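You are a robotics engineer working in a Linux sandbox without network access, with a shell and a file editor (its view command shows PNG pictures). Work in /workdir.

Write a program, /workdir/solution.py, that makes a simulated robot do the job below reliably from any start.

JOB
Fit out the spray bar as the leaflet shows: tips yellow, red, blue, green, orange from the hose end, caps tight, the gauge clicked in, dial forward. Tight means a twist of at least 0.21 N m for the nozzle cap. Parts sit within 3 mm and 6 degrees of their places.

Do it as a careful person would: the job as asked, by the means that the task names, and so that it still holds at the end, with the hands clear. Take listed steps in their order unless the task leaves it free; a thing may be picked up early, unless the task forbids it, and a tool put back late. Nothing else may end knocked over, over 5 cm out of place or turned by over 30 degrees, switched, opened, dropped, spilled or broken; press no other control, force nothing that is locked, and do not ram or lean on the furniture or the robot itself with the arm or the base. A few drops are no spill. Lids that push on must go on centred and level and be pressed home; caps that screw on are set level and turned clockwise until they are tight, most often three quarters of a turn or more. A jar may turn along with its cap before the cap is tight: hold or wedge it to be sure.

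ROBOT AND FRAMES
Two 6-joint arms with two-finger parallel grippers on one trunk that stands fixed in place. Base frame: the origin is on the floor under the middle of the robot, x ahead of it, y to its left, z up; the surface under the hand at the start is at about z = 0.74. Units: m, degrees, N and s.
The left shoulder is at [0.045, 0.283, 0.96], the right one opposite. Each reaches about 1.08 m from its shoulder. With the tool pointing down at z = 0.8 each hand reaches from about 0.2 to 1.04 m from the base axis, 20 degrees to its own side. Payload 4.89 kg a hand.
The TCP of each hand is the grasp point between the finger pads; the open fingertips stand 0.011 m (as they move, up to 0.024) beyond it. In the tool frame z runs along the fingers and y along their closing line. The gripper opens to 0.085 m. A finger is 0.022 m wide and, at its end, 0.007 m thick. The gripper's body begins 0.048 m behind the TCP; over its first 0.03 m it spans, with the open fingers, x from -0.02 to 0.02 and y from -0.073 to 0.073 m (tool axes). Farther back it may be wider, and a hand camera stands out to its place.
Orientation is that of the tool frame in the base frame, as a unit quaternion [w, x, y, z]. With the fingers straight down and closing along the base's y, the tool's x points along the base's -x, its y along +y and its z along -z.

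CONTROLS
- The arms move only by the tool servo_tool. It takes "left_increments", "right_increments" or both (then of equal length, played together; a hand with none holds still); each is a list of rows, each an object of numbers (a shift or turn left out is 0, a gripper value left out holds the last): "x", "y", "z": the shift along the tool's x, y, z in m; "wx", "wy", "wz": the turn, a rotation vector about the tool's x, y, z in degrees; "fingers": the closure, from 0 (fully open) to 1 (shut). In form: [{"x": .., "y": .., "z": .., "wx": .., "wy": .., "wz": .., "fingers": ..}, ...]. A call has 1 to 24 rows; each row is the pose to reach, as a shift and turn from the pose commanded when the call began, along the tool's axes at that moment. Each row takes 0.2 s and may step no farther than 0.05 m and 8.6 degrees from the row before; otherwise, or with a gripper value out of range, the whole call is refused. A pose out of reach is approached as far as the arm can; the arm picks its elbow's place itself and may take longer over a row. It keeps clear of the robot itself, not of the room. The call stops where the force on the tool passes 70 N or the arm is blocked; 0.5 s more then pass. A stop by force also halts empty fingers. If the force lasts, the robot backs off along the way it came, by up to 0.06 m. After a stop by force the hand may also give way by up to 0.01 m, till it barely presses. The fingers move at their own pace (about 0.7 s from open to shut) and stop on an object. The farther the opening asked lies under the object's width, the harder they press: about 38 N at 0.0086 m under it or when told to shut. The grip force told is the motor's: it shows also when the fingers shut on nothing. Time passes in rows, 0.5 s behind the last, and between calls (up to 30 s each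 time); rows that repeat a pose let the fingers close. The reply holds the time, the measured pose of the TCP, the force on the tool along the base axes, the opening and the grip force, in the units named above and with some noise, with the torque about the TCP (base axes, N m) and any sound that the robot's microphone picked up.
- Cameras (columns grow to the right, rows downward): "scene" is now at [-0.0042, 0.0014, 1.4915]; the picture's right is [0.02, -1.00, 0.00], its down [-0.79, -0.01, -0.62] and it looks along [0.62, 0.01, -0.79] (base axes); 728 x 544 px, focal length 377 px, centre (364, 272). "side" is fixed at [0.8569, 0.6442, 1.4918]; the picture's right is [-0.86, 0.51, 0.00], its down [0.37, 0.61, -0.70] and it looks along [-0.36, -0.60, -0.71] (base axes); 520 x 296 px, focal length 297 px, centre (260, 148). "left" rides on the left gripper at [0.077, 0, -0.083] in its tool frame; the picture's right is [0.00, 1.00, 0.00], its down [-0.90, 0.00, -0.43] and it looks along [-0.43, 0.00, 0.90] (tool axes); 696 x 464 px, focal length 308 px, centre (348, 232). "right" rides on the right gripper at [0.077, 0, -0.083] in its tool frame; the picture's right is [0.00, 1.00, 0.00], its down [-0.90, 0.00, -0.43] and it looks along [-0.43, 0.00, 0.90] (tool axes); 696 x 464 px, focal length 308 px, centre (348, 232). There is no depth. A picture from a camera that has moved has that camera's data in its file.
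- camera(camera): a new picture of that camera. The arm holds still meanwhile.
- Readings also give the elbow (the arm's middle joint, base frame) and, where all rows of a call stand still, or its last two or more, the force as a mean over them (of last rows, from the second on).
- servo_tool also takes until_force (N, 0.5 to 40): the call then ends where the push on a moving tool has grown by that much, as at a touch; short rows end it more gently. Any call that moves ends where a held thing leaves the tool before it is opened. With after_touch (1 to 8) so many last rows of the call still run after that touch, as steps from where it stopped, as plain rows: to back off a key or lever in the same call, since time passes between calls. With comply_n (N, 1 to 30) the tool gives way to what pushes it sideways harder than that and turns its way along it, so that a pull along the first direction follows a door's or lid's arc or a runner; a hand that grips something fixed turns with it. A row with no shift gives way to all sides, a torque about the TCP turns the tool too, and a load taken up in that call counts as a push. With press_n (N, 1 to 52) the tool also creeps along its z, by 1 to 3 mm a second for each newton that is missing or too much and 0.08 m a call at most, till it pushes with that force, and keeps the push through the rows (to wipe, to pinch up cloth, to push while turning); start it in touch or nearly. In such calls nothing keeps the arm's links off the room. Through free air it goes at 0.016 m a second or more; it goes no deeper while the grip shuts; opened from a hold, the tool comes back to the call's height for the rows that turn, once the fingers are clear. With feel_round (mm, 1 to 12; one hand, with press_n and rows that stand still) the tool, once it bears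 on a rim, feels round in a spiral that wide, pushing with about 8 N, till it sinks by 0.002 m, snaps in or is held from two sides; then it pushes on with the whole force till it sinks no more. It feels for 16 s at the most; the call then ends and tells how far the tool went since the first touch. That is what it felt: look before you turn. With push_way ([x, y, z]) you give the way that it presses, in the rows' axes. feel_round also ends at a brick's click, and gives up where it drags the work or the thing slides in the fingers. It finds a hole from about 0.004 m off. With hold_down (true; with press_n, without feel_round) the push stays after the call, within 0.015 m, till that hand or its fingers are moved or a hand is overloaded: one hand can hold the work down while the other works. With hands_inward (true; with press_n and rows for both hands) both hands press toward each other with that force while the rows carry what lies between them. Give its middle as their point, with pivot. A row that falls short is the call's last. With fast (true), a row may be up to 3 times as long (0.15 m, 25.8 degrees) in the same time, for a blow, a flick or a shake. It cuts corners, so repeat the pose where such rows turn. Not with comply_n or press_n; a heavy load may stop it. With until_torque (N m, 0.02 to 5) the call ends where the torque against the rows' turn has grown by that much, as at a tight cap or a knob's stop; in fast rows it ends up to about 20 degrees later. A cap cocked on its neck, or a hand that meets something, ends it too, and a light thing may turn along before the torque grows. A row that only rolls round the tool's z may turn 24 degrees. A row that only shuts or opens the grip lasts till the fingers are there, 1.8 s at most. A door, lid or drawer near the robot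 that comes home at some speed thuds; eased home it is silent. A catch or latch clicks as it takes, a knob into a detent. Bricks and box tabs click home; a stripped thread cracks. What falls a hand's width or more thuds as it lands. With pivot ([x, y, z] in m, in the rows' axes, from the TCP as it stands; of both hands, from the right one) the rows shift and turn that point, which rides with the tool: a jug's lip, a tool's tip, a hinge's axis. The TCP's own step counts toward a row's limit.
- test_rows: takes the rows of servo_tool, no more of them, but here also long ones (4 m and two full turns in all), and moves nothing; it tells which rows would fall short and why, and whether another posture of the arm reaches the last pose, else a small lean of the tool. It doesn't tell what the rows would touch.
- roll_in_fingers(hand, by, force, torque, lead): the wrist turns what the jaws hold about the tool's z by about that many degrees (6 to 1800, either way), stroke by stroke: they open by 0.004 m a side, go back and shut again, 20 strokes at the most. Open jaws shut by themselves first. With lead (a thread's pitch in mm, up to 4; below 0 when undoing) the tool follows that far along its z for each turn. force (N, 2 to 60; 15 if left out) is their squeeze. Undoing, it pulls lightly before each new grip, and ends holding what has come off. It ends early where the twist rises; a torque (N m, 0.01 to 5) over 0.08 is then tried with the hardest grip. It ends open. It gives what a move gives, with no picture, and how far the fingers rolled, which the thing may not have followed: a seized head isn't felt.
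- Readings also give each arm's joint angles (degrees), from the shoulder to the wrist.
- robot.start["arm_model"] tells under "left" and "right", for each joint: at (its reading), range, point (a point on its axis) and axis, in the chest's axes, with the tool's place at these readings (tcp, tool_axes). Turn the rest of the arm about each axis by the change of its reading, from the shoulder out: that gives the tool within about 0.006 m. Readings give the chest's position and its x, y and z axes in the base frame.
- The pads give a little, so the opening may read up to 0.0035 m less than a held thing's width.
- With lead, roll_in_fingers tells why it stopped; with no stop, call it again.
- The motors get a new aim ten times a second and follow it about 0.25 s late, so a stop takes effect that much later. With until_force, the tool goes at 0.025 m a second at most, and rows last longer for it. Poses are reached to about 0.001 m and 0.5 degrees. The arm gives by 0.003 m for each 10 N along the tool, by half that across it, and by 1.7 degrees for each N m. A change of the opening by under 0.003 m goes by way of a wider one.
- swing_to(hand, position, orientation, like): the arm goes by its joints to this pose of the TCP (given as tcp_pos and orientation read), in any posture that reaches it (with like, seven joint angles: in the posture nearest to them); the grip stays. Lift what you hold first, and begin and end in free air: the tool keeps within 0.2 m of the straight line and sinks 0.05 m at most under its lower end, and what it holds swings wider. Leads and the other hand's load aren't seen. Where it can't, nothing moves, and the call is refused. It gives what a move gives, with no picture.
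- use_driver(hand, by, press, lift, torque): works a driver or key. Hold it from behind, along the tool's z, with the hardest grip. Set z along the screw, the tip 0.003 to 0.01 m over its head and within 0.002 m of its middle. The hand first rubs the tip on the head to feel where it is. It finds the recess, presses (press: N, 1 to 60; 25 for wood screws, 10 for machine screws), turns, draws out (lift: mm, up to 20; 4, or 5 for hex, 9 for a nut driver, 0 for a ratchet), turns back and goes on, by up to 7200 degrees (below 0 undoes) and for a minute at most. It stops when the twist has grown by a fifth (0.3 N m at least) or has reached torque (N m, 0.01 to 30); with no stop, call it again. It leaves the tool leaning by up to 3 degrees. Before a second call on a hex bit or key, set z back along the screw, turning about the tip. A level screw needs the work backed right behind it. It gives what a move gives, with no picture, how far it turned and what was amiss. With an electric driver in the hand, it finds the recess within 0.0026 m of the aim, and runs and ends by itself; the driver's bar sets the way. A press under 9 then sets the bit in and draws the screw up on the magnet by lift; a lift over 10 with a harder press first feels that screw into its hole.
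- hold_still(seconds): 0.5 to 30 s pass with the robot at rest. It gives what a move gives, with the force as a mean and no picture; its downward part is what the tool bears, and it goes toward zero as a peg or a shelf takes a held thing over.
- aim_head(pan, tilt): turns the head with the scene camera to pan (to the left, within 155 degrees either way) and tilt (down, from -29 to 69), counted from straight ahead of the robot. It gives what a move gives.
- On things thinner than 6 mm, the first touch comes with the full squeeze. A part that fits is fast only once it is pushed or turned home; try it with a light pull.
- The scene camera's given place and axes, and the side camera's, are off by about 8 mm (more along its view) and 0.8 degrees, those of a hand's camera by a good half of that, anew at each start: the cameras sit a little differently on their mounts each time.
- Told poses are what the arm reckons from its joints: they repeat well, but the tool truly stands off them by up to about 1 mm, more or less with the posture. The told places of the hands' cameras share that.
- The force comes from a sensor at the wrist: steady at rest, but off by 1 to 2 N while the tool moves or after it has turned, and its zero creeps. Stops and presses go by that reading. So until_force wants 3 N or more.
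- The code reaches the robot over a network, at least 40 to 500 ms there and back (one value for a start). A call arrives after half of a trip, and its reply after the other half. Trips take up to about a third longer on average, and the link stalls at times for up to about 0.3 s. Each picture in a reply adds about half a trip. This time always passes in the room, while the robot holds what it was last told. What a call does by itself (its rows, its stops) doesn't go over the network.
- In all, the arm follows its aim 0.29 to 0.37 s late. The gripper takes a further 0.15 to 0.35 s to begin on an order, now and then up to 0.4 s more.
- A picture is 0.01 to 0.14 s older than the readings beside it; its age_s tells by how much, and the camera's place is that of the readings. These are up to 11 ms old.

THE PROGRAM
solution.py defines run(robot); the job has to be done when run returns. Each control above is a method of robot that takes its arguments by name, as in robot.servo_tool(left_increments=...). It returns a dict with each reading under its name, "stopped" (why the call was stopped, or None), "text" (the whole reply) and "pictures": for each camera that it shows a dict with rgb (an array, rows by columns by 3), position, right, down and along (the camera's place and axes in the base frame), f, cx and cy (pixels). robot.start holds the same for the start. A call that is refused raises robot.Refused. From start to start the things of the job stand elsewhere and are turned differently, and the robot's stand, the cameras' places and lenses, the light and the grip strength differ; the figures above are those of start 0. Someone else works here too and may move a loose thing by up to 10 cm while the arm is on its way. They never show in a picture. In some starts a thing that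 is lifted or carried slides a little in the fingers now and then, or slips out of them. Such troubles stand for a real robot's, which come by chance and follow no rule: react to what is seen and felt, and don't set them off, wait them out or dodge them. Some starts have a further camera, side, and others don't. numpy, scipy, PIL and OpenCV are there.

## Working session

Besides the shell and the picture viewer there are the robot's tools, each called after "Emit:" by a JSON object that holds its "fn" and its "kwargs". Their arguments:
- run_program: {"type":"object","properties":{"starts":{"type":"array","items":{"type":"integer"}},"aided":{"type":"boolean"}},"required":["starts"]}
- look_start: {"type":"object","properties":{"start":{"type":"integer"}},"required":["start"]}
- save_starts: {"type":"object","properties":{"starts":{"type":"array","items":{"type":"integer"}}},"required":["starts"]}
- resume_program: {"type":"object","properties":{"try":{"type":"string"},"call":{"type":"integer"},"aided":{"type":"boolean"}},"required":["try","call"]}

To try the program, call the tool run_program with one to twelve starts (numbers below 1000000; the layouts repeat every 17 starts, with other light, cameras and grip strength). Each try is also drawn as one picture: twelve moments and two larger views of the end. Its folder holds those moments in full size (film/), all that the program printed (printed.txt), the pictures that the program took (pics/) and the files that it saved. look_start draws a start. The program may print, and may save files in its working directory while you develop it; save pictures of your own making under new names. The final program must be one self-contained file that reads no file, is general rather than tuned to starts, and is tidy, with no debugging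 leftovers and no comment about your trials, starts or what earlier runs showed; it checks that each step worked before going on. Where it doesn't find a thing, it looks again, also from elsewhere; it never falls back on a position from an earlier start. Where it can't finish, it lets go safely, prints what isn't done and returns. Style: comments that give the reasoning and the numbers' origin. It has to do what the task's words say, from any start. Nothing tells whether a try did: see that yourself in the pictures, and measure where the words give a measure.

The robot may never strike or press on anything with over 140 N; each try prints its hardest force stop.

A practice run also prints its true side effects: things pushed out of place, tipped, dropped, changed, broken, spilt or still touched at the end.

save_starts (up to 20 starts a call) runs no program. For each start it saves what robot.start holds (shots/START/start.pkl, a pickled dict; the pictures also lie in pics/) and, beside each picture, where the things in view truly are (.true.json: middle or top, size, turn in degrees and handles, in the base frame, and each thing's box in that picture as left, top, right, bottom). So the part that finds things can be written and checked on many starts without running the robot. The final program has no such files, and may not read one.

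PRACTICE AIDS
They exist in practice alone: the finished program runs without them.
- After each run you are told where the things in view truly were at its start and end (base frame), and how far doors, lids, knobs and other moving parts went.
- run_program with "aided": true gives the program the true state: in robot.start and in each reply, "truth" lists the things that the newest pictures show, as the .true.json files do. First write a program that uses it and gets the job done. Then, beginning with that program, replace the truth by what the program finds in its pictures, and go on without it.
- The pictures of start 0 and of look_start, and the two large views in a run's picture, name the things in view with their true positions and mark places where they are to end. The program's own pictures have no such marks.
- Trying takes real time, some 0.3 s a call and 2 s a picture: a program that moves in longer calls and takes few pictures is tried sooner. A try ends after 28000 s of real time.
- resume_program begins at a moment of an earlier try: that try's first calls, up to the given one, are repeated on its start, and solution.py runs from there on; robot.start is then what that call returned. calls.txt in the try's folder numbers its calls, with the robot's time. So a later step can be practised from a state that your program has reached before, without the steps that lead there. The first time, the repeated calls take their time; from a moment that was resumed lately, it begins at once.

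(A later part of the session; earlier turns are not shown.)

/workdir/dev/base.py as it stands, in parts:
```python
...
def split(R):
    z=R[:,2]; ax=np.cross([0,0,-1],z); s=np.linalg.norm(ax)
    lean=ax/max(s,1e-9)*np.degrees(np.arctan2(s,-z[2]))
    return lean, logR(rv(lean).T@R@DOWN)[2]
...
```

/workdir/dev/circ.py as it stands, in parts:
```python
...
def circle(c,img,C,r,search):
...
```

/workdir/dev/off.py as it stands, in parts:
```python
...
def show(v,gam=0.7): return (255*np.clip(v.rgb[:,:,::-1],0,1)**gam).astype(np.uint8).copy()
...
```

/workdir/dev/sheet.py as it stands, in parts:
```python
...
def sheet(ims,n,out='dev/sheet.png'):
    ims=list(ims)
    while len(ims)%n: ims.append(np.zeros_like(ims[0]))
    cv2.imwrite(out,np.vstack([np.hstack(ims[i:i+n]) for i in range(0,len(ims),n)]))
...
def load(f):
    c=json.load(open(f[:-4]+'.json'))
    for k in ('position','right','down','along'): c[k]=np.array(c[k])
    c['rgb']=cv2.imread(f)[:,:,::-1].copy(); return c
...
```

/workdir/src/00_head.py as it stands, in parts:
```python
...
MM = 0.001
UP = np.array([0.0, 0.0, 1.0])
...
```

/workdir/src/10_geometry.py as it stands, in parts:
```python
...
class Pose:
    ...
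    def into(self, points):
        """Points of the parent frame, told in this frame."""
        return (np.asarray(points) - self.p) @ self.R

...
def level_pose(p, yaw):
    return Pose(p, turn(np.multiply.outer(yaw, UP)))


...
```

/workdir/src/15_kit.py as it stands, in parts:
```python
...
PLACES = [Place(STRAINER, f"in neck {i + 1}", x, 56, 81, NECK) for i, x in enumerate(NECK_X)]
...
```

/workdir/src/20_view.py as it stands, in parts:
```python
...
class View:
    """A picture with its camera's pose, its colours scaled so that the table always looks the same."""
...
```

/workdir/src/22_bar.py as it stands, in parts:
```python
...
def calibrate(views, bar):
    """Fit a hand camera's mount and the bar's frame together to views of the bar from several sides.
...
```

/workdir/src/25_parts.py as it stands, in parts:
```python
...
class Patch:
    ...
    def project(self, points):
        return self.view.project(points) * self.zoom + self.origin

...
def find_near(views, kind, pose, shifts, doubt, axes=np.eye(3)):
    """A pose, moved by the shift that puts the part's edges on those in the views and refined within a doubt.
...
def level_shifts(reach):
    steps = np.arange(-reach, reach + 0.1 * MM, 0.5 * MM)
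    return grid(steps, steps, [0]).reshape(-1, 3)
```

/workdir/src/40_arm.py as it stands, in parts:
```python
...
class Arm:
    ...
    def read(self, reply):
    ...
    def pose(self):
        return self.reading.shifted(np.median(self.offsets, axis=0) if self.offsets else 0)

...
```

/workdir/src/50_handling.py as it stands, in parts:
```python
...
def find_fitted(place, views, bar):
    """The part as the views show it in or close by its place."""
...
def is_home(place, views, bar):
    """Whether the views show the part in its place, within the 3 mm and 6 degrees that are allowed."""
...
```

Emit:
{"fn": "run_program", "kwargs": {"starts": [6005,6006,6007,6008,6009,6010]}}

```text
start 6005: the program ran to its end; ended at 1976 s after 772 calls; force stops 0; side effects: none; picture: runs/040_start6005/film.png
truly, at the start (base frame, m): nozzle strainer middle [0.648, 0.084, 0.747], turned -98.0 degrees; yellow nozzle tip middle [0.665, -0.029, 0.751], turned -45.0 degrees; nozzle strainer middle [0.798, 0.11, 0.754], turned 110.0 degrees; red nozzle tip middle [0.809, 0.28, 0.751], turned 155.0 degrees; nozzle strainer middle [0.776, 0.102, 0.747], turned 72.0 degrees; blue nozzle tip middle [0.8, -0.193, 0.751], turned -144.0 degrees; nozzle strainer middle [0.612, 0.349, 0.754], turned 24.0 degrees; green nozzle tip middle [0.764, 0.001, 0.751], turned -104.0 degrees; nozzle strainer middle [0.764, 0.277, 0.754], turned 94.0 degrees; orange nozzle tip middle [0.781, -0.06, 0.751], turned -35.0 degrees; nozzle cap middle [0.796, 0.496, 0.749], turned 1.0 degrees; nozzle cap middle [0.942, 0.277, 0.749], turned 177.0 degrees; nozzle cap middle [0.827, 0.156, 0.749], turned -176.0 degrees; nozzle cap middle [0.833, 0.035, 0.749], turned -54.0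 degrees; nozzle cap middle [0.529, -0.096, 0.749], turned -177.0 degrees; pressure gauge middle [0.848, -0.05, 0.776], turned 89.0 degrees
truly, at the end (base frame, m): nozzle strainer middle [0.715, 0.039, 0.81], turned 51.0 degrees; yellow nozzle tip middle [0.715, 0.235, 0.831], turned -46.0 degrees; nozzle strainer middle [0.715, 0.105, 0.81], turned 112.0 degrees; red nozzle tip middle [0.714, 0.17, 0.831], turned 139.0 degrees; nozzle strainer middle [0.716, -0.025, 0.81], turned 56.0 degrees; blue nozzle tip middle [0.715, 0.105, 0.831], turned -125.0 degrees; nozzle strainer middle [0.714, 0.235, 0.81], turned 15.0 degrees; green nozzle tip middle [0.715, 0.04, 0.831], turned -121.0 degrees; nozzle strainer middle [0.714, 0.17, 0.81], turned 89.0 degrees; orange nozzle tip middle [0.716, -0.025, 0.831], turned -32.0 degrees; nozzle cap middle [0.715, 0.235, 0.822], turned -34.0 degrees; nozzle cap middle [0.715, 0.17, 0.822], turned -137.0 degrees; nozzle cap middle [0.715, 0.105, 0.822], turned -176.0 degrees; nozzle cap middle [0.715, 0.04, 0.822], turned -60.0 degrees; nozzle cap middle [0.715, -0.025, 0.822], turned 161.0 degrees; pressure gauge middle [0.715, -0.1, 0.828], turned -90.0 degrees
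Setback with the strainer in neck 4: the strainer has slipped out of the fingers
While getting clear: the right arm was stopped: stopped in row 1 (right hand): the held thing left the tool; the commanded pose is now the measured one
The spray bar is fitted out.

start 6006: the program ran to its end; ended at 1639 s after 764 calls; force stops 0; side effects: none; picture: runs/040_start6006/film.png
truly, at the start (base frame, m): nozzle strainer middle [0.511, 0.252, 0.754], turned -143.0 degrees; yellow nozzle tip middle [0.476, -0.002, 0.751], turned -178.0 degrees; nozzle strainer middle [0.486, 0.213, 0.754], turned 131.0 degrees; red nozzle tip middle [0.804, 0.182, 0.751], turned 87.0 degrees; nozzle strainer middle [0.732, -0.062, 0.754], turned -39.0 degrees; blue nozzle tip middle [0.712, -0.111, 0.75], turned 102.0 degrees; nozzle strainer middle [0.707, 0.167, 0.754], turned 153.0 degrees; green nozzle tip middle [0.4, -0.089, 0.751], turned 148.0 degrees; nozzle strainer middle [0.631, 0.398, 0.754], turned 34.0 degrees; orange nozzle tip middle [0.492, -0.055, 0.751], turned -99.0 degrees; nozzle cap middle [0.682, 0.294, 0.749], turned -133.0 degrees; nozzle cap middle [0.924, 0.257, 0.749], turned -10.0 degrees; nozzle cap middle [0.466, 0.102, 0.749], turned 4.0 degrees; nozzle cap middle [0.383, -0.059, 0.749], turned -115.0 degrees; nozzle cap middle [0.684, -0.24, 0.749], turned 143.0 degrees; pressure gauge middle [0.594, -0.272, 0.776], turned -151.0 degrees
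truly, at the end (base frame, m): yellow nozzle tip middle [0.665, 0.186, 0.831], turned -154.0 degrees; red nozzle tip middle [0.665, 0.12, 0.831], turned 77.0 degrees; nozzle strainer middle [0.665, -0.075, 0.81], turned 142.0 degrees; blue nozzle tip middle [0.665, 0.056, 0.831], turned 130.0 degrees; nozzle strainer middle [0.665, -0.01, 0.81], turned 136.0 degrees; green nozzle tip middle [0.665, -0.01, 0.831], turned -133.0 degrees; orange nozzle tip middle [0.664, -0.075, 0.831], turned -107.0 degrees; nozzle cap middle [0.665, 0.185, 0.822], turned 156.0 degrees; nozzle cap middle [0.665, 0.12, 0.822], turned -45.0 degrees; nozzle cap middle [0.665, 0.055, 0.822], turned -5.0 degrees; nozzle cap middle [0.665, -0.01, 0.822], turned -134.0 degrees; nozzle cap middle [0.665, -0.075, 0.822], turned 130.0 degrees; pressure gauge middle [0.665, -0.15, 0.828], turned -90.0 degrees
Setback with the strainer in neck 5: the strainer has slid in the fingers
Setback with the strainer in neck 5: the strainer is no longer where it was seen
Setback with the strainer in neck 5: the strainer is no longer where it was seen
The spray bar is fitted out.

start 6007: the program ran to its end; ended at 1593 s after 735 calls; force stops 0; side effects: none; picture: runs/040_start6007/film.png
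truly, at the start (base frame, m): nozzle strainer middle [0.474, 0.287, 0.754], turned -86.0 degrees; yellow nozzle tip middle [0.633, -0.102, 0.768], turned 131.0 degrees; nozzle strainer middle [0.699, 0.11, 0.754], turned -111.0 degrees; red nozzle tip middle [0.663, 0.162, 0.751], turned 178.0 degrees; nozzle strainer middle [0.539, 0.386, 0.754], turned -101.0 degrees; blue nozzle tip middle [0.67, 0.224, 0.748], turned -45.0 degrees; nozzle strainer middle [0.44, 0.103, 0.754], turned -90.0 degrees; green nozzle tip middle [0.419, 0.018, 0.751], turned 23.0 degrees; nozzle strainer middle [0.561, 0.133, 0.754], turned -108.0 degrees; orange nozzle tip middle [0.505, -0.147, 0.751], turned 24.0 degrees; nozzle cap middle [0.555, 0.56, 0.749], turned -147.0 degrees; nozzle cap middle [0.715, 0.531, 0.749], turned -129.0 degrees; nozzle cap middle [0.806, 0.406, 0.749], turned -134.0 degrees; nozzle cap middle [0.733, -0.147, 0.749], turned 17.0 degrees; nozzle cap middle [0.634, -0.114, 0.749], turned -102.0 degrees; pressure gauge middle [0.717, 0.016, 0.776], turned 146.0 degrees
truly, at the end (base frame, m): nozzle strainer middle [0.614, 0.22, 0.81], turned -93.0 degrees; yellow nozzle tip middle [0.615, 0.284, 0.831], turned -165.0 degrees; nozzle strainer middle [0.614, 0.09, 0.81], turned -127.0 degrees; red nozzle tip middle [0.614, 0.22, 0.831], turned 173.0 degrees; nozzle strainer middle [0.615, 0.284, 0.81], turned -72.0 degrees; blue nozzle tip middle [0.615, 0.155, 0.831], turned 179.0 degrees; nozzle strainer middle [0.615, 0.025, 0.81], turned -81.0 degrees; green nozzle tip middle [0.614, 0.09, 0.831], turned 36.0 degrees; nozzle strainer middle [0.615, 0.155, 0.81], turned -102.0 degrees; orange nozzle tip middle [0.615, 0.024, 0.831], turned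 -23.0 degrees; nozzle cap middle [0.615, 0.285, 0.822], turned 167.0 degrees; nozzle cap middle [0.615, 0.22, 0.822], turned -169.0 degrees; nozzle cap middle [0.615, 0.155, 0.822], turned -164.0 degrees; nozzle cap middle [0.615, 0.025, 0.822], turned 12.0 degrees; nozzle cap middle [0.615, 0.09, 0.822], turned -12.0 degrees; pressure gauge middle [0.615, -0.05, 0.828], turned -90.0 degrees
The spray bar is fitted out.

start 6008: the program ran to its end; ended at 1415 s after 691 calls; force stops 0; side effects: none; picture: runs/040_start6008/film.png
truly, at the start (base frame, m): nozzle strainer middle [0.492, -0.142, 0.754], turned -80.0 degrees; yellow nozzle tip middle [0.737, -0.139, 0.751], turned -65.0 degrees; nozzle strainer middle [0.754, 0.13, 0.754], turned 101.0 degrees; red nozzle tip middle [0.748, 0.001, 0.751], turned -64.0 degrees; nozzle strainer middle [0.666, 0.314, 0.754], turned -99.0 degrees; blue nozzle tip middle [0.737, 0.062, 0.751], turned -44.0 degrees; nozzle strainer middle [0.583, 0.235, 0.754], turned 174.0 degrees; green nozzle tip middle [0.47, -0.26, 0.751], turned 88.0 degrees; nozzle strainer middle [0.641, 0.031, 0.759], turned -97.0 degrees; orange nozzle tip middle [0.525, -0.347, 0.751], turned 75.0 degrees; nozzle cap middle [0.454, 0.309, 0.749], turned -89.0 degrees; nozzle cap middle [0.869, 0.248, 0.749], turned 35.0 degrees; nozzle cap middle [0.783, 0.262, 0.749], turned -171.0 degrees; nozzle cap middle [0.499, -0.273, 0.749], turned -94.0 degrees; nozzle cap middle [0.857, -0.344, 0.749], turned -153.0 degrees; pressure gauge middle [0.704, -0.272, 0.776], turned -133.0 degrees
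truly, at the end (base frame, m): nozzle strainer middle [0.665, -0.125, 0.81], turned -85.0 degrees; yellow nozzle tip middle [0.664, 0.136, 0.831], turned -45.0 degrees; nozzle strainer middle [0.665, 0.006, 0.81], turned 86.0 degrees; red nozzle tip middle [0.665, 0.071, 0.831], turned -62.0 degrees; nozzle strainer middle [0.665, 0.135, 0.81], turned -116.0 degrees; blue nozzle tip middle [0.664, 0.006, 0.831], turned -49.0 degrees; nozzle strainer middle [0.665, 0.071, 0.81], turned 161.0 degrees; green nozzle tip middle [0.664, -0.06, 0.831], turned 108.0 degrees; nozzle strainer middle [0.664, -0.06, 0.81], turned -131.0 degrees; orange nozzle tip middle [0.665, -0.125, 0.831], turned 98.0 degrees; nozzle cap middle [0.665, 0.135, 0.822], turned -118.0 degrees; nozzle cap middle [0.665, 0.005, 0.822], turned -8.0 degrees; nozzle cap middle [0.665, 0.07, 0.822], turned 157.0 degrees; nozzle cap middle [0.665, -0.06, 0.822], turned -80.0 degrees; nozzle cap middle [0.665, -0.125, 0.822], turned 174.0 degrees; pressure gauge middle [0.665, -0.2, 0.828], turned -90.0 degrees
The spray bar is fitted out.

start 6009: the program ran to its end; ended at 1573 s after 709 calls; force stops 0; side effects: none; picture: runs/040_start6009/film.png
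truly, at the start (base frame, m): nozzle strainer middle [0.568, 0.213, 0.754], turned -174.0 degrees; yellow nozzle tip middle [0.768, -0.169, 0.751], turned 94.0 degrees; nozzle strainer middle [0.675, 0.176, 0.754], turned -90.0 degrees; red nozzle tip middle [0.797, 0.248, 0.751], turned 15.0 degrees; nozzle strainer middle [0.561, 0.045, 0.754], turned 39.0 degrees; blue nozzle tip middle [0.506, -0.081, 0.748], turned 69.0 degrees; nozzle strainer middle [0.819, 0.116, 0.754], turned 7.0 degrees; green nozzle tip middle [0.688, -0.025, 0.756], turned -40.0 degrees; nozzle strainer middle [0.59, 0.331, 0.754], turned 150.0 degrees; orange nozzle tip middle [0.55, -0.241, 0.751], turned 120.0 degrees; nozzle cap middle [0.746, 0.345, 0.749], turned -43.0 degrees; nozzle cap middle [0.722, 0.264, 0.749], turned 85.0 degrees; nozzle cap middle [0.849, 0.365, 0.749], turned 48.0 degrees; nozzle cap middle [0.712, -0.255, 0.749], turned -40.0 degrees; nozzle cap middle [0.798, -0.071, 0.749], turned -102.0 degrees; pressure gauge middle [0.812, -0.315, 0.776], turned -11.0 degrees
truly, at the end (base frame, m): nozzle strainer middle [0.715, 0.12, 0.81], turned 180.0 degrees; yellow nozzle tip middle [0.715, 0.185, 0.831], turned 89.0 degrees; nozzle strainer middle [0.716, 0.055, 0.81], turned -128.0 degrees; red nozzle tip middle [0.714, 0.12, 0.831], turned 4.0 degrees; nozzle strainer middle [0.715, -0.076, 0.81], turned 30.0 degrees; blue nozzle tip middle [0.715, 0.055, 0.831], turned 58.0 degrees; nozzle strainer middle [0.715, -0.011, 0.81], turned 0.0 degrees; green nozzle tip middle [0.715, -0.01, 0.831], turned -24.0 degrees; nozzle strainer middle [0.715, 0.185, 0.81], turned 140.0 degrees; orange nozzle tip middle [0.715, -0.075, 0.831], turned 133.0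 degrees; nozzle cap middle [0.715, 0.12, 0.822], turned -74.0 degrees; nozzle cap middle [0.715, 0.055, 0.822], turned -2.0 degrees; nozzle cap middle [0.715, 0.185, 0.822], turned 8.0 degrees; nozzle cap middle [0.715, -0.075, 0.822], turned -42.0 degrees; nozzle cap middle [0.715, -0.01, 0.822], turned -139.0 degrees; pressure gauge middle [0.715, -0.15, 0.828], turned -90.0 degrees
The spray bar is fitted out.

start 6010: the program ran to its end; ended at 1558 s after 679 calls; force stops 0; side effects: none; picture: runs/040_start6010/film.png
truly, at the start (base frame, m): nozzle strainer middle [0.639, 0.34, 0.754], turned 168.0 degrees; yellow nozzle tip middle [0.541, 0.086, 0.751], turned 7.0 degrees; nozzle strainer middle [0.667, 0.087, 0.754], turned 36.0 degrees; red nozzle tip middle [0.535, -0.094, 0.751], turned -32.0 degrees; nozzle strainer middle [0.844, 0.144, 0.754], turned -23.0 degrees; blue nozzle tip middle [0.655, -0.319, 0.751], turned 175.0 degrees; nozzle strainer middle [0.81, 0.094, 0.754], turned 20.0 degrees; green nozzle tip middle [0.662, -0.185, 0.751], turned -24.0 degrees; nozzle strainer middle [0.553, -0.006, 0.754], turned -60.0 degrees; orange nozzle tip middle [0.641, -0.111, 0.751], turned -140.0 degrees; nozzle cap middle [0.462, 0.105, 0.749], turned -86.0 degrees; nozzle cap middle [0.731, 0.338, 0.749], turned -70.0 degrees; nozzle cap middle [0.805, 0.331, 0.749], turned -33.0 degrees; nozzle cap middle [0.847, -0.296, 0.749], turned -30.0 degrees; nozzle cap middle [0.812, 0.007, 0.749], turned -26.0 degrees; pressure gauge middle [0.828, -0.135, 0.776], turned -114.0 degrees
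truly, at the end (base frame, m): yellow nozzle tip middle [0.715, 0.185, 0.831], turned 15.0 degrees; nozzle strainer middle [0.715, -0.01, 0.81], turned 28.0 degrees; red nozzle tip middle [0.715, 0.12, 0.831], turned -8.0 degrees; nozzle strainer middle [0.715, 0.12, 0.81], turned -24.0 degrees; blue nozzle tip middle [0.714, 0.055, 0.831], turned -151.0 degrees; nozzle strainer middle [0.715, 0.054, 0.81], turned 18.0 degrees; green nozzle tip middle [0.715, -0.01, 0.831], turned -14.0 degrees; nozzle strainer middle [0.715, -0.075, 0.81], turned -58.0 degrees; orange nozzle tip middle [0.714, -0.075, 0.831], turned -129.0 degrees; nozzle cap middle [0.715, 0.055, 0.822], turned -93.0 degrees; nozzle cap middle [0.715, 0.185, 0.822], turned -94.0 degrees; nozzle cap middle [0.715, 0.12, 0.822], turned -56.0 degrees; nozzle cap middle [0.715, -0.075, 0.822], turned -24.0 degrees; nozzle cap middle [0.715, -0.01, 0.822], turned -56.0 degrees; pressure gauge middle [0.715, -0.15, 0.828], turned -90.0 degrees
The spray bar is fitted out.
```

Emit:
{"fn": "run_program", "kwargs": {"starts": [6011,6012,6013,6014,6015,6016]}}

```text
start 6011: the program ran to its end; ended at 1626 s after 762 calls; force stops 0; side effects: none; picture: runs/041_start6011/film.png
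truly, at the start (base frame, m): nozzle strainer middle [0.605, -0.177, 0.754], turned -60.0 degrees; yellow nozzle tip middle [0.721, -0.136, 0.751], turned 134.0 degrees; nozzle strainer middle [0.764, -0.13, 0.754], turned -60.0 degrees; red nozzle tip middle [0.613, -0.329, 0.751], turned -111.0 degrees; nozzle strainer middle [0.477, -0.366, 0.754], turned 9.0 degrees; blue nozzle tip middle [0.498, -0.432, 0.751], turned -101.0 degrees; nozzle strainer middle [0.602, -0.087, 0.747], turned -31.0 degrees; green nozzle tip middle [0.475, -0.175, 0.751], turned -133.0 degrees; nozzle strainer middle [0.74, -0.061, 0.754], turned 140.0 degrees; orange nozzle tip middle [0.736, -0.477, 0.751], turned -50.0 degrees; nozzle cap middle [0.619, 0.088, 0.749], turned -107.0 degrees; nozzle cap middle [0.492, -0.152, 0.749], turned -23.0 degrees; nozzle cap middle [0.46, -0.049, 0.749], turned 101.0 degrees; nozzle cap middle [0.819, -0.615, 0.749], turned 22.0 degrees; nozzle cap middle [0.573, -0.601, 0.749], turned -126.0 degrees; pressure gauge middle [0.793, -0.397, 0.776], turned -26.0 degrees
truly, at the end (base frame, m): nozzle strainer middle [0.665, -0.309, 0.81], turned -77.0 degrees; yellow nozzle tip middle [0.665, -0.114, 0.831], turned 143.0 degrees; nozzle strainer middle [0.665, -0.244, 0.81], turned -74.0 degrees; red nozzle tip middle [0.666, -0.179, 0.831], turned -103.0 degrees; nozzle strainer middle [0.665, -0.375, 0.81], turned -1.0 degrees; blue nozzle tip middle [0.665, -0.244, 0.831], turned -87.0 degrees; nozzle strainer middle [0.666, -0.179, 0.81], turned 141.0 degrees; green nozzle tip middle [0.665, -0.309, 0.831], turned 173.0 degrees; nozzle strainer middle [0.664, -0.115, 0.81], turned 171.0 degrees; orange nozzle tip middle [0.665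, -0.375, 0.831], turned -44.0 degrees; nozzle cap middle [0.665, -0.115, 0.822], turned -132.0 degrees; nozzle cap middle [0.665, -0.245, 0.822], turned -63.0 degrees; nozzle cap middle [0.665, -0.18, 0.822], turned 59.0 degrees; nozzle cap middle [0.665, -0.375, 0.822], turned 14.0 degrees; nozzle cap middle [0.665, -0.31, 0.822], turned -106.0 degrees; pressure gauge middle [0.665, -0.45, 0.828], turned -90.0 degrees
Setback with the strainer in neck 1: the fingers did not close on the strainer as planned
Setback with the strainer in neck 1: the strainer is no longer where it was seen
The spray bar is fitted out.

start 6012: the program ran to its end; ended at 1549 s after 723 calls; force stops 0; side effects: none; picture: runs/041_start6012/film.png
truly, at the start (base frame, m): nozzle strainer middle [0.803, 0.176, 0.754], turned -116.0 degrees; yellow nozzle tip middle [0.599, 0.164, 0.751], turned -34.0 degrees; nozzle strainer middle [0.588, 0.504, 0.754], turned -176.0 degrees; red nozzle tip middle [0.467, -0.04, 0.751], turned 54.0 degrees; nozzle strainer middle [0.615, 0.304, 0.754], turned 92.0 degrees; blue nozzle tip middle [0.737, 0.243, 0.751], turned 48.0 degrees; nozzle strainer middle [0.747, 0.01, 0.754], turned 27.0 degrees; green nozzle tip middle [0.517, 0.318, 0.751], turned 133.0 degrees; nozzle strainer middle [0.685, 0.36, 0.754], turned -32.0 degrees; orange nozzle tip middle [0.588, -0.033, 0.763], turned 93.0 degrees; nozzle cap middle [0.695, 0.467, 0.749], turned -64.0 degrees; nozzle cap middle [0.816, 0.528, 0.749], turned -12.0 degrees; nozzle cap middle [0.793, 0.277, 0.749], turned 175.0 degrees; nozzle cap middle [0.638, -0.17, 0.749], turned 99.0 degrees; nozzle cap middle [0.542, -0.172, 0.749], turned -31.0 degrees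; pressure gauge middle [0.547, -0.236, 0.776], turned 14.0 degrees
truly, at the end (base frame, m): nozzle strainer middle [0.664, 0.09, 0.81], turned -120.0 degrees; yellow nozzle tip middle [0.665, 0.285, 0.831], turned -7.0 degrees; nozzle strainer middle [0.665, 0.285, 0.81], turned 157.0 degrees; red nozzle tip middle [0.665, 0.22, 0.831], turned 76.0 degrees; nozzle strainer middle [0.665, 0.155, 0.81], turned 81.0 degrees; blue nozzle tip middle [0.665, 0.155, 0.831], turned 40.0 degrees; nozzle strainer middle [0.665, 0.025, 0.81], turned 31.0 degrees; green nozzle tip middle [0.665, 0.09, 0.831], turned 108.0 degrees; nozzle strainer middle [0.665, 0.22, 0.81], turned -78.0 degrees; orange nozzle tip middle [0.665, 0.025, 0.831], turned 97.0 degrees; nozzle cap middle [0.665, 0.22, 0.822], turned -108.0 degrees; nozzle cap middle [0.665, 0.285, 0.822], turned -44.0 degrees; nozzle cap middle [0.665, 0.155, 0.822], turned 156.0 degrees; nozzle cap middle [0.665, 0.09, 0.822], turned 134.0 degrees; nozzle cap middle [0.665, 0.025, 0.822], turned -91.0 degrees; pressure gauge middle [0.665, -0.05, 0.828], turned -90.0 degrees
The spray bar is fitted out.

start 6013: the program ran to its end; ended at 1336 s after 681 calls; force stops 0; side effects: none; picture: runs/041_start6013/film.png
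truly, at the start (base frame, m): nozzle strainer middle [0.712, 0.204, 0.754], turned -61.0 degrees; yellow nozzle tip middle [0.734, -0.185, 0.751], turned -107.0 degrees; nozzle strainer middle [0.68, 0.272, 0.754], turned 176.0 degrees; red nozzle tip middle [0.718, 0.003, 0.751], turned -49.0 degrees; nozzle strainer middle [0.626, -0.201, 0.754], turned -112.0 degrees; blue nozzle tip middle [0.723, -0.288, 0.751], turned 75.0 degrees; nozzle strainer middle [0.562, 0.045, 0.754], turned -79.0 degrees; green nozzle tip middle [0.776, -0.132, 0.751], turned 152.0 degrees; nozzle strainer middle [0.7, 0.163, 0.754], turned -94.0 degrees; orange nozzle tip middle [0.539, -0.326, 0.751], turned -40.0 degrees; nozzle cap middle [0.785, 0.231, 0.749], turned 133.0 degrees; nozzle cap middle [0.796, 0.029, 0.749], turned -169.0 degrees; nozzle cap middle [0.756, -0.087, 0.749], turned 9.0 degrees; nozzle cap middle [0.755, -0.216, 0.749], turned -53.0 degrees; nozzle cap middle [0.417, -0.157, 0.749], turned 81.0 degrees; pressure gauge middle [0.555, -0.407, 0.776], turned 57.0 degrees
truly, at the end (base frame, m): nozzle strainer middle [0.664, 0.02, 0.81], turned -119.0 degrees; yellow nozzle tip middle [0.665, 0.085, 0.831], turned -22.0 degrees; nozzle strainer middle [0.665, 0.086, 0.81], turned 164.0 degrees; red nozzle tip middle [0.665, 0.02, 0.831], turned -57.0 degrees; nozzle strainer middle [0.666, -0.175, 0.81], turned -99.0 degrees; blue nozzle tip middle [0.665, -0.045, 0.831], turned 98.0 degrees; nozzle strainer middle [0.665, -0.11, 0.81], turned -110.0 degrees; green nozzle tip middle [0.665, -0.11, 0.831], turned -161.0 degrees; nozzle strainer middle [0.665, -0.045, 0.81], turned -128.0 degrees; orange nozzle tip middle [0.665, -0.175, 0.831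], turned -97.0 degrees; nozzle cap middle [0.665, 0.085, 0.822], turned 103.0 degrees; nozzle cap middle [0.665, 0.02, 0.822], turned 174.0 degrees; nozzle cap middle [0.665, -0.045, 0.822], turned -25.0 degrees; nozzle cap middle [0.665, -0.175, 0.822], turned -63.0 degrees; nozzle cap middle [0.665, -0.11, 0.822], turned 67.0 degrees; pressure gauge middle [0.665, -0.25, 0.828], turned -90.0 degrees
The spray bar is fitted out.

start 6014: the program ran to its end; ended at 2574 s after 1290 calls; force stops 0; side effects: none; picture: runs/041_start6014/film.png
truly, at the start (base frame, m): nozzle strainer middle [0.422, 0.283, 0.754], turned -175.0 degrees; yellow nozzle tip middle [0.437, -0.069, 0.751], turned -177.0 degrees; nozzle strainer middle [0.479, 0.404, 0.754], turned -90.0 degrees; red nozzle tip middle [0.573, 0.12, 0.751], turned -72.0 degrees; nozzle strainer middle [0.581, 0.529, 0.754], turned 98.0 degrees; blue nozzle tip middle [0.681, 0.047, 0.748], turned 103.0 degrees; nozzle strainer middle [0.462, 0.106, 0.754], turned 36.0 degrees; green nozzle tip middle [0.426, 0.318, 0.751], turned 10.0 degrees; nozzle strainer middle [0.753, 0.04, 0.754], turned -54.0 degrees; orange nozzle tip middle [0.511, -0.24, 0.751], turned -164.0 degrees; nozzle cap middle [0.545, 0.399, 0.749], turned 152.0 degrees; nozzle cap middle [0.715, 0.145, 0.749], turned -135.0 degrees; nozzle cap middle [0.656, 0.366, 0.749], turned 40.0 degrees; nozzle cap middle [0.619, -0.129, 0.749], turned -129.0 degrees; nozzle cap middle [0.453, -0.197, 0.749], turned -17.0 degrees; pressure gauge middle [0.744, -0.055, 0.776], turned -93.0 degrees
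truly, at the end (base frame, m): nozzle strainer middle [0.615, 0.155, 0.81], turned 122.0 degrees; yellow nozzle tip middle [0.614, 0.285, 0.831], turned -142.0 degrees; nozzle strainer middle [0.615, 0.219, 0.81], turned -118.0 degrees; red nozzle tip middle [0.614, 0.22, 0.831], turned -85.0 degrees; nozzle strainer middle [0.615, 0.284, 0.81], turned 76.0 degrees; blue nozzle tip middle [0.842, -0.252, 0.748], turned 83.0 degrees; nozzle strainer middle [0.615, 0.09, 0.81], turned 24.0 degrees; green nozzle tip middle [0.614, 0.09, 0.831], turned -16.0 degrees; nozzle strainer middle [0.615, 0.025, 0.81], turned -60.0 degrees; orange nozzle tip middle [0.615, 0.025, 0.831], turned -143.0 degrees; nozzle cap middle [0.615, 0.285, 0.822], turned 129.0 degrees; nozzle cap middle [0.615, 0.09, 0.822], turned -154.0 degrees; nozzle cap middle [0.615, 0.22, 0.822], turned 3.0 degrees; nozzle cap middle [0.615, 0.025, 0.822], turned 166.0 degrees; nozzle cap middle [0.453, -0.197, 0.749], turned -17.0 degrees; pressure gauge middle [0.615, -0.05, 0.828], turned -89.0 degrees
Setback with the blue tip on neck 3: the strainer in neck 3 is not seen to be home
Setback with the blue tip on neck 3: the strainer in neck 3 is not seen to be home
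Setback with the blue tip on neck 3: the strainer in neck 3 is not seen to be home
Setback with the blue tip on neck 3: the strainer in neck 3 is not seen to be home
Setback with the blue tip on neck 3: the strainer in neck 3 is not seen to be home
Setback with the blue tip on neck 3: the strainer in neck 3 is not seen to be home
Setback with the blue tip on neck 3: the strainer in neck 3 is not seen to be home
Setback with the blue tip on neck 3: the strainer in neck 3 is not seen to be home
Setback with the blue tip on neck 3: the strainer in neck 3 is not seen to be home
Setback with the blue tip on neck 3: the strainer in neck 3 is not seen to be home
Setback with the blue tip on neck 3: the strainer in neck 3 is not seen to be home
Setback with the blue tip on neck 3: the strainer in neck 3 is not seen to be home
Not done: the strainer in neck 3, the blue tip on neck 3, the cap on neck 3

start 6015: the program ran to its end; ended at 1377 s after 693 calls; force stops 0; side effects: none; picture: runs/041_start6015/film.png
truly, at the start (base frame, m): nozzle strainer middle [0.521, 0.233, 0.754], turned 0.0 degrees; yellow nozzle tip middle [0.502, 0.024, 0.751], turned 88.0 degrees; nozzle strainer middle [0.706, -0.157, 0.754], turned 40.0 degrees; red nozzle tip middle [0.516, -0.187, 0.751], turned -115.0 degrees; nozzle strainer middle [0.709, 0.218, 0.754], turned -116.0 degrees; blue nozzle tip middle [0.559, -0.331, 0.751], turned 110.0 degrees; nozzle strainer middle [0.679, 0.32, 0.754], turned 32.0 degrees; green nozzle tip middle [0.557, -0.294, 0.751], turned -114.0 degrees; nozzle strainer middle [0.798, 0.259, 0.754], turned 41.0 degrees; orange nozzle tip middle [0.741, -0.058, 0.751], turned -44.0 degrees; nozzle cap middle [0.753, 0.084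, 0.749], turned 0.0 degrees; nozzle cap middle [0.801, 0.14, 0.749], turned -161.0 degrees; nozzle cap middle [0.57, 0.348, 0.749], turned -58.0 degrees; nozzle cap middle [0.486, -0.333, 0.749], turned 76.0 degrees; nozzle cap middle [0.8, -0.023, 0.749], turned 29.0 degrees; pressure gauge middle [0.655, -0.45, 0.776], turned 90.0 degrees
truly, at the end (base frame, m): nozzle strainer middle [0.665, 0.005, 0.81], turned -13.0 degrees; yellow nozzle tip middle [0.665, 0.135, 0.831], turned 111.0 degrees; nozzle strainer middle [0.665, -0.125, 0.81], turned 50.0 degrees; red nozzle tip middle [0.664, 0.07, 0.831], turned -84.0 degrees; nozzle strainer middle [0.665, -0.061, 0.81], turned -133.0 degrees; blue nozzle tip middle [0.665, 0.005, 0.831], turned -170.0 degrees; nozzle strainer middle [0.665, 0.135, 0.81], turned 24.0 degrees; green nozzle tip middle [0.664, -0.06, 0.831], turned -97.0 degrees; nozzle strainer middle [0.665, 0.07, 0.81], turned 25.0 degrees; orange nozzle tip middle [0.665, -0.125, 0.831], turned -72.0 degrees; nozzle cap middle [0.665, 0.005, 0.822], turned -78.0 degrees; nozzle cap middle [0.665, 0.07, 0.822], turned 166.0 degrees; nozzle cap middle [0.665, 0.135, 0.822], turned -88.0 degrees; nozzle cap middle [0.665, -0.125, 0.822], turned 88.0 degrees; nozzle cap middle [0.665, -0.06, 0.822], turned 4.0 degrees; pressure gauge middle [0.665, -0.2, 0.828], turned -90.0 degrees
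The spray bar is fitted out.

start 6016: the program ran to its end; ended at 1599 s after 708 calls; force stops 0; side effects: none; picture: runs/041_start6016/film.png
truly, at the start (base frame, m): nozzle strainer middle [0.751, -0.011, 0.754], turned -142.0 degrees; yellow nozzle tip middle [0.578, -0.263, 0.751], turned 165.0 degrees; nozzle strainer middle [0.79, -0.009, 0.754], turned -100.0 degrees; red nozzle tip middle [0.805, -0.243, 0.751], turned 70.0 degrees; nozzle strainer middle [0.475, 0.121, 0.754], turned -111.0 degrees; blue nozzle tip middle [0.719, -0.055, 0.751], turned -86.0 degrees; nozzle strainer middle [0.532, 0.313, 0.754], turned -29.0 degrees; green nozzle tip middle [0.435, -0.061, 0.751], turned 60.0 degrees; nozzle strainer middle [0.506, -0.094, 0.754], turned 24.0 degrees; orange nozzle tip middle [0.466, 0.052, 0.751], turned -85.0 degrees; nozzle cap middle [0.607, 0.295, 0.749], turned 177.0 degrees; nozzle cap middle [0.583, 0.393, 0.749], turned -157.0 degrees; nozzle cap middle [0.776, 0.209, 0.749], turned -2.0 degrees; nozzle cap middle [0.402, -0.098, 0.749], turned -42.0 degrees; nozzle cap middle [0.678, -0.272, 0.749], turned -172.0 degrees; pressure gauge middle [0.682, -0.395, 0.776], turned 48.0 degrees
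truly, at the end (base frame, m): nozzle strainer middle [0.665, -0.01, 0.81], turned -145.0 degrees; yellow nozzle tip middle [0.665, 0.185, 0.831], turned -155.0 degrees; nozzle strainer middle [0.665, 0.055, 0.81], turned -95.0 degrees; red nozzle tip middle [0.664, 0.12, 0.831], turned 93.0 degrees; nozzle strainer middle [0.665, 0.12, 0.81], turned -105.0 degrees; blue nozzle tip middle [0.664, 0.055, 0.831], turned -94.0 degrees; nozzle strainer middle [0.665, 0.185, 0.81], turned -42.0 degrees; green nozzle tip middle [0.665, -0.01, 0.831], turned 49.0 degrees; nozzle strainer middle [0.665, -0.075, 0.81], turned 28.0 degrees; orange nozzle tip middle [0.665, -0.075, 0.831], turned -104.0 degrees; nozzle cap middle [0.665, 0.12, 0.822], turned 132.0 degrees; nozzle cap middle [0.665, 0.185, 0.822], turned 166.0 degrees; nozzle cap middle [0.665, 0.055, 0.822], turned -25.0 degrees; nozzle cap middle [0.665, -0.01, 0.822], turned -63.0 degrees; nozzle cap middle [0.665, -0.075, 0.822], turned 176.0 degrees; pressure gauge middle [0.665, -0.15, 0.828], turned -90.0 degrees
Setback with the cap on neck 2: the cap is no longer where it was seen
Setback with the cap on neck 2: the cap is no longer where it was seen
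The spray bar is fitted out.
```

```bash
cd /workdir
cat dev/off.py | head -40; python3 - <<'E'
import glob, json, numpy as np, cv2
out=[]
for f in sorted(glob.glob('runs/041_start6014/pics/*.json'), key=lambda f:int(f.split('/')[-1].split('_')[0])):
    if 'true' in f or 'scene' in f or 'side' in f: continue
    c=json.load(open(f))
    if c['along'][2]>-0.65 and int(f.split('/')[-1].split('_')[0])>100: out.append(f)
print([f.split('/')[-1][:-5] for f in out])
cv2.imwrite('dev/sheet.png',np.hstack([cv2.imread(f[:-5]+'.png') for f in out[:2]]))
E
```

```text
import sys; sys.path.insert(0,'/workdir/dev'); sys.path.insert(0,'/workdir')
import glob,pickle,json
from sheet import load,sheet
exec('\n'.join(open(f).read() for f in sorted(glob.glob('/workdir/src/*.py'))))
np.set_printoptions(suppress=True,linewidth=200)
def show(v,gam=0.7): return (255*np.clip(v.rgb[:,:,::-1],0,1)**gam).astype(np.uint8).copy()
def zoomv(v,P,r,size=300,gam=0.7,lines=(),img=None):
    c=v.project(P); k=size/2/(r/v.pixel_size(P)); M=np.array([[-k,0,size/2+k*c[0]],[0,-k,size/2+k*c[1]]])
    im=cv2.warpAffine(show(v,gam) if img is None else img,M,(size,size),flags=cv2.INTER_CUBIC)
    for L in lines:
        q=v.project(np.array(L))@M[:,:2].T+M[:,2]; cv2.polylines(im,[np.round(q*16).astype(np.int32)],True,(255,0,255),1,cv2.LINE_AA,4)
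    return im
def dataset(d):
    log=pickle.load(open(d+'/log.pkl','rb')); sv=[];cl=[];ca=[]
    for side in ('left','right'):
        vs=[View(load(f),log[side]['mount'],width=0.0852) for f in sorted(glob.glob(f'{d}/pics/*{side}.png'))[1:]]
        for v in vs: v.side=side
        ca+=vs[:6]; sv+=vs[6:14]; cl+=vs[14:]
    return log,Pose(*log['left']['bar']),ca,sv,cl
DS=['runs/006_start0']+sorted(d[:-8] for d in glob.glob('runs/008_*/log.pkl'))
def views_of(d,ns):
    L=pickle.load(open(d+'/log.pkl','rb'))
    fs=sorted([f for f in glob.glob(d+'/pics/*.png') if ('left' in f or 'right' in f) and '/000_' not in f],key=lambda f:int(f.split('/')[-1].split('_')[0]))
    out=[]
    for n in ns:
        side,w,m=L['views'][n]; v=View(load(fs[n-1]),L[side]['mount'],w); v.side=side; v.n=n; out.append(v)
    return out,{s:Pose(*L[s]['bar']) for s in ('left','right') if s in L}
['381_right', '385_right', '442_right', '447_right', '505_right', '509_right', '564_right', '569_right', '626_right', '630_right', '687_right', '691_right', '746_right', '750_right', '806_right', '810_right', '867_right', '872_right', '928_right', '932_right', '988_right', '992_right', '1049_right', '1053_right']
```

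View /workdir/dev/sheet.png

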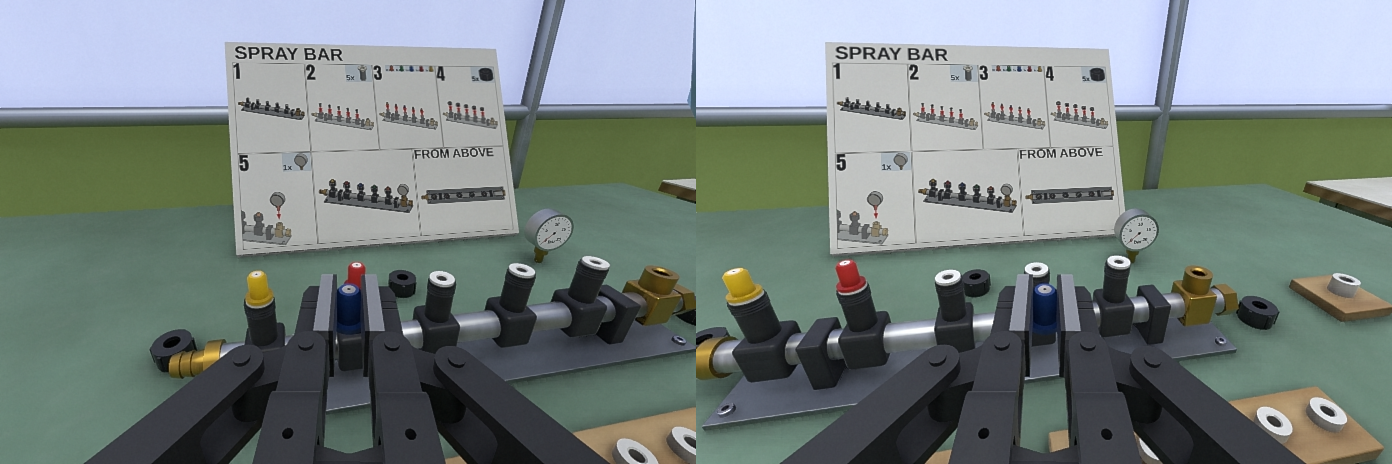

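```bash
cd /workdir && cat dev/homes.py; cat > dev/h6014.py <<'E'
exec(open('/workdir/dev/off.py').read())
d='runs/041_start6014'
num=lambda f:int(f.split('/')[-1].split('_')[0])
fs=sorted([f for f in glob.glob(d+'/pics/*right.png') if '/000_' not in f],key=num)
mount,bar,err=calibrate([View(load(f),np.zeros(6),0.0852) for f in fs[:6]], level_pose([0.615,0.155,0.74],-90.))
print(mount,bar.p,err)
ns=[381,385,442,447,505,509,564,569,626,630,687,691]
for a,b in zip(ns[::2],ns[1::2]):
    vs=[View(load(f'{d}/pics/{n}_right.png'),mount,0.0118) for n in (a,b)]
    o=[]
    for i in (2,4):
        pl=PLACES[i]; s=find_fitted(pl,vs,bar); top=pl.kind.height*UP
        o+=[round(s.match,2), mm((bar@pl.home).into(s.pose.out(top))-top), is_home(pl,vs,bar), round(find_near(vs,PLACES[i+5].landmark.kind,bar@pl.home,level_shifts(3*MM),(2,2,.7,.1,.1,.1))[1],2)]
    print(a,*o)
E
python3 dev/h6014.py
```

```text
# replays the home checks of runs: dev/homes.py RUNDIR...
import sys,re
from multiprocessing import Pool
exec(open('/workdir/dev/off.py').read())
cv2.setNumThreads(1)
OUT=[]
def log(*a): OUT.append(a)
def one(d):
    out=[]; prev=0
    for l in open(d+'/log.txt'):
        m=re.match(r'\d+s v(\d+) +(.*)',l); n=int(m[1]); s=m[2]
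        if s.startswith('home?') and ' x ' not in s:
            place=[p for p in PLACES if p.name in s][0]; k=4 if n-prev==4 else 2
            vs,bars=views_of(d,range(n-k+1,n+1)); bar=bars[vs[0].side].shifted(-.006*UP*ps.startswith('roll'))
            if vs[0].width>.021 and not(place.kind in TIPS and vs[0].width>.029 and k==2):
                old=s[len('home? '+place.name):]; vs=[v for v,_ in best_sights([(v,v.open) for v in vs],bar.out(place.home.p+place.depth*UP))]
                ok=is_home(place,vs,bar); out.append((d[5:],n,place.kind.name.split()[-1],ok,OUT[-1][2],OUT[-1][3],' '.join(old.split())))
        prev=n; ps=s
    return out
with Pool(2) as p: R=sum(p.map(one,sys.argv[1:]),[])
for k in ('strainer','tip','cap','gauge'):
    G=[r for r in R if r[2]==k and r[3]]; O=np.array([r[5] for r in G])
    print(k,len(G),'match',np.percentile([r[4] for r in G],[0,5,50]),'xy',np.abs(O[:,:2]).max(),'z',np.percentile(O[:,2],[0,5,50,95,100]))
for r in R:
    if not r[3] and (r[4]>.27 or float(r[6].split()[0])>.4): print(*r)
[ -0.7319  -1.762  -11.7131   0.8291   0.0634  -0.4109] [0.6152 0.1554 0.7376] 0.24183209176833315
381 0.74 [0.5 3.1 2.2] False 0.45 0.73 [1.3 2.6 2.5] False 0.48
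442 0.75 [0.5 2.9 2.3] False 0.43 0.71 [1.2 2.6 2.6] False 0.49
505 0.75 [0.5 3.3 2.1] False 0.47 0.72 [1.4 2.7 2.6] False 0.49
564 0.75 [0.4 3.  2.3] False 0.46 0.7 [1.1 2.6 2.6] False 0.49
626 0.75 [0.8 3.6 2.1] False 0.44 0.71 [1.7 3.  2.6] False 0.48
687 0.75 [0.6 3.5 2.2] False 0.47 0.71 [1.7 3.3 2.4] False 0.5
```

```bash
cd /workdir && cat > dev/c6014.py <<'E'
exec(open('/workdir/dev/off.py').read())
d='runs/041_start6014'
num=lambda f:int(f.split('/')[-1].split('_')[0])
fs=sorted([f for f in glob.glob(d+'/pics/*right.png') if '/000_' not in f],key=num)
ls=least_squares
def least_squares(*a,**k):
    r=ls(*a,**k); print(np.round(r.x,2), len(k['args'][0])); global last; last=r; return r
fp=find_pad_edges; ims=[]
def find_pad_edges(views):
    P,px,N=fp(views); v=views[0]; before=v.project(v.tool.out(P)); print(np.round(((px-before)*N).sum(1),1))
    im=cv2.resize(show(v),None,fx=4,fy=4,interpolation=cv2.INTER_CUBIC)
    for q,c in ((before,(255,0,255)),(px,(0,255,255))):
        for p in q: cv2.circle(im,tuple(np.round(p*4+1.5).astype(int).tolist()),2,c,-1)
    ims.append(np.hstack([im[960:1440,720:1080],im[960:1440,1720:2080]])); return P,px,N
vs=[View(load(f),np.zeros(6),0.0852) for f in fs[:6]]
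calibrate(vs, level_pose([0.615,0.155,0.74],-90.)); find_pad_edges(vs)
cv2.imwrite('dev/sheet.png',np.hstack(ims))
E
python3 dev/c6014.py
```

```text
[  0.18  -2.69 -14.87   0.36  -0.14  -0.6  615.03 155.23 740.05 -89.9    0.  ] 20
[ -0.06  -3.38 -14.62   0.22  -0.09  -0.5  615.11 155.24 739.96 -89.94   0.01] 20
[  0.5   -2.53 -14.98   0.4   -0.21  -0.53 615.11 155.21 740.12 -89.96  -0.  ] 19
[  0.18  -3.19 -14.74   0.27  -0.14  -0.48 615.13 155.21 740.03 -89.96   0.  ] 19
[-1.8 -1.9 -1.7 -2.  -1.8 -1.7 -2.  -2.2 -0.6 -0.7 -0.5 -0.7 -0.5 -0.6 -0.7 -0.6 -3.6 -3.8 -4.1 -3.7 -3.9 -4.1 -3.8 -3.9 -2.9 -3.2 -3.3 -3.4 -3.4 -3.5 -3.7 -3.8]
[ -0.61  -1.81 -11.96   0.79   0.02  -0.4  615.38 155.59 737.44 -90.05   0.36] 19
[ -0.73  -1.76 -11.71   0.83   0.06  -0.41 615.18 155.35 737.6  -89.96   0.11] 19
[-0.2  0.2 -0.  -0.1  0.1 -0.2 -0.1 -0.  -0.3 -0.1 -0.1  0.1 -0.1 -0.  -0.   0.1 -0.  -0.2 -0.  -0.  -0.2 -0.3 -0.  -0.1 -0.5 -0.2 -0.4 -0.3 -0.  -0.   0.   0.2]
```

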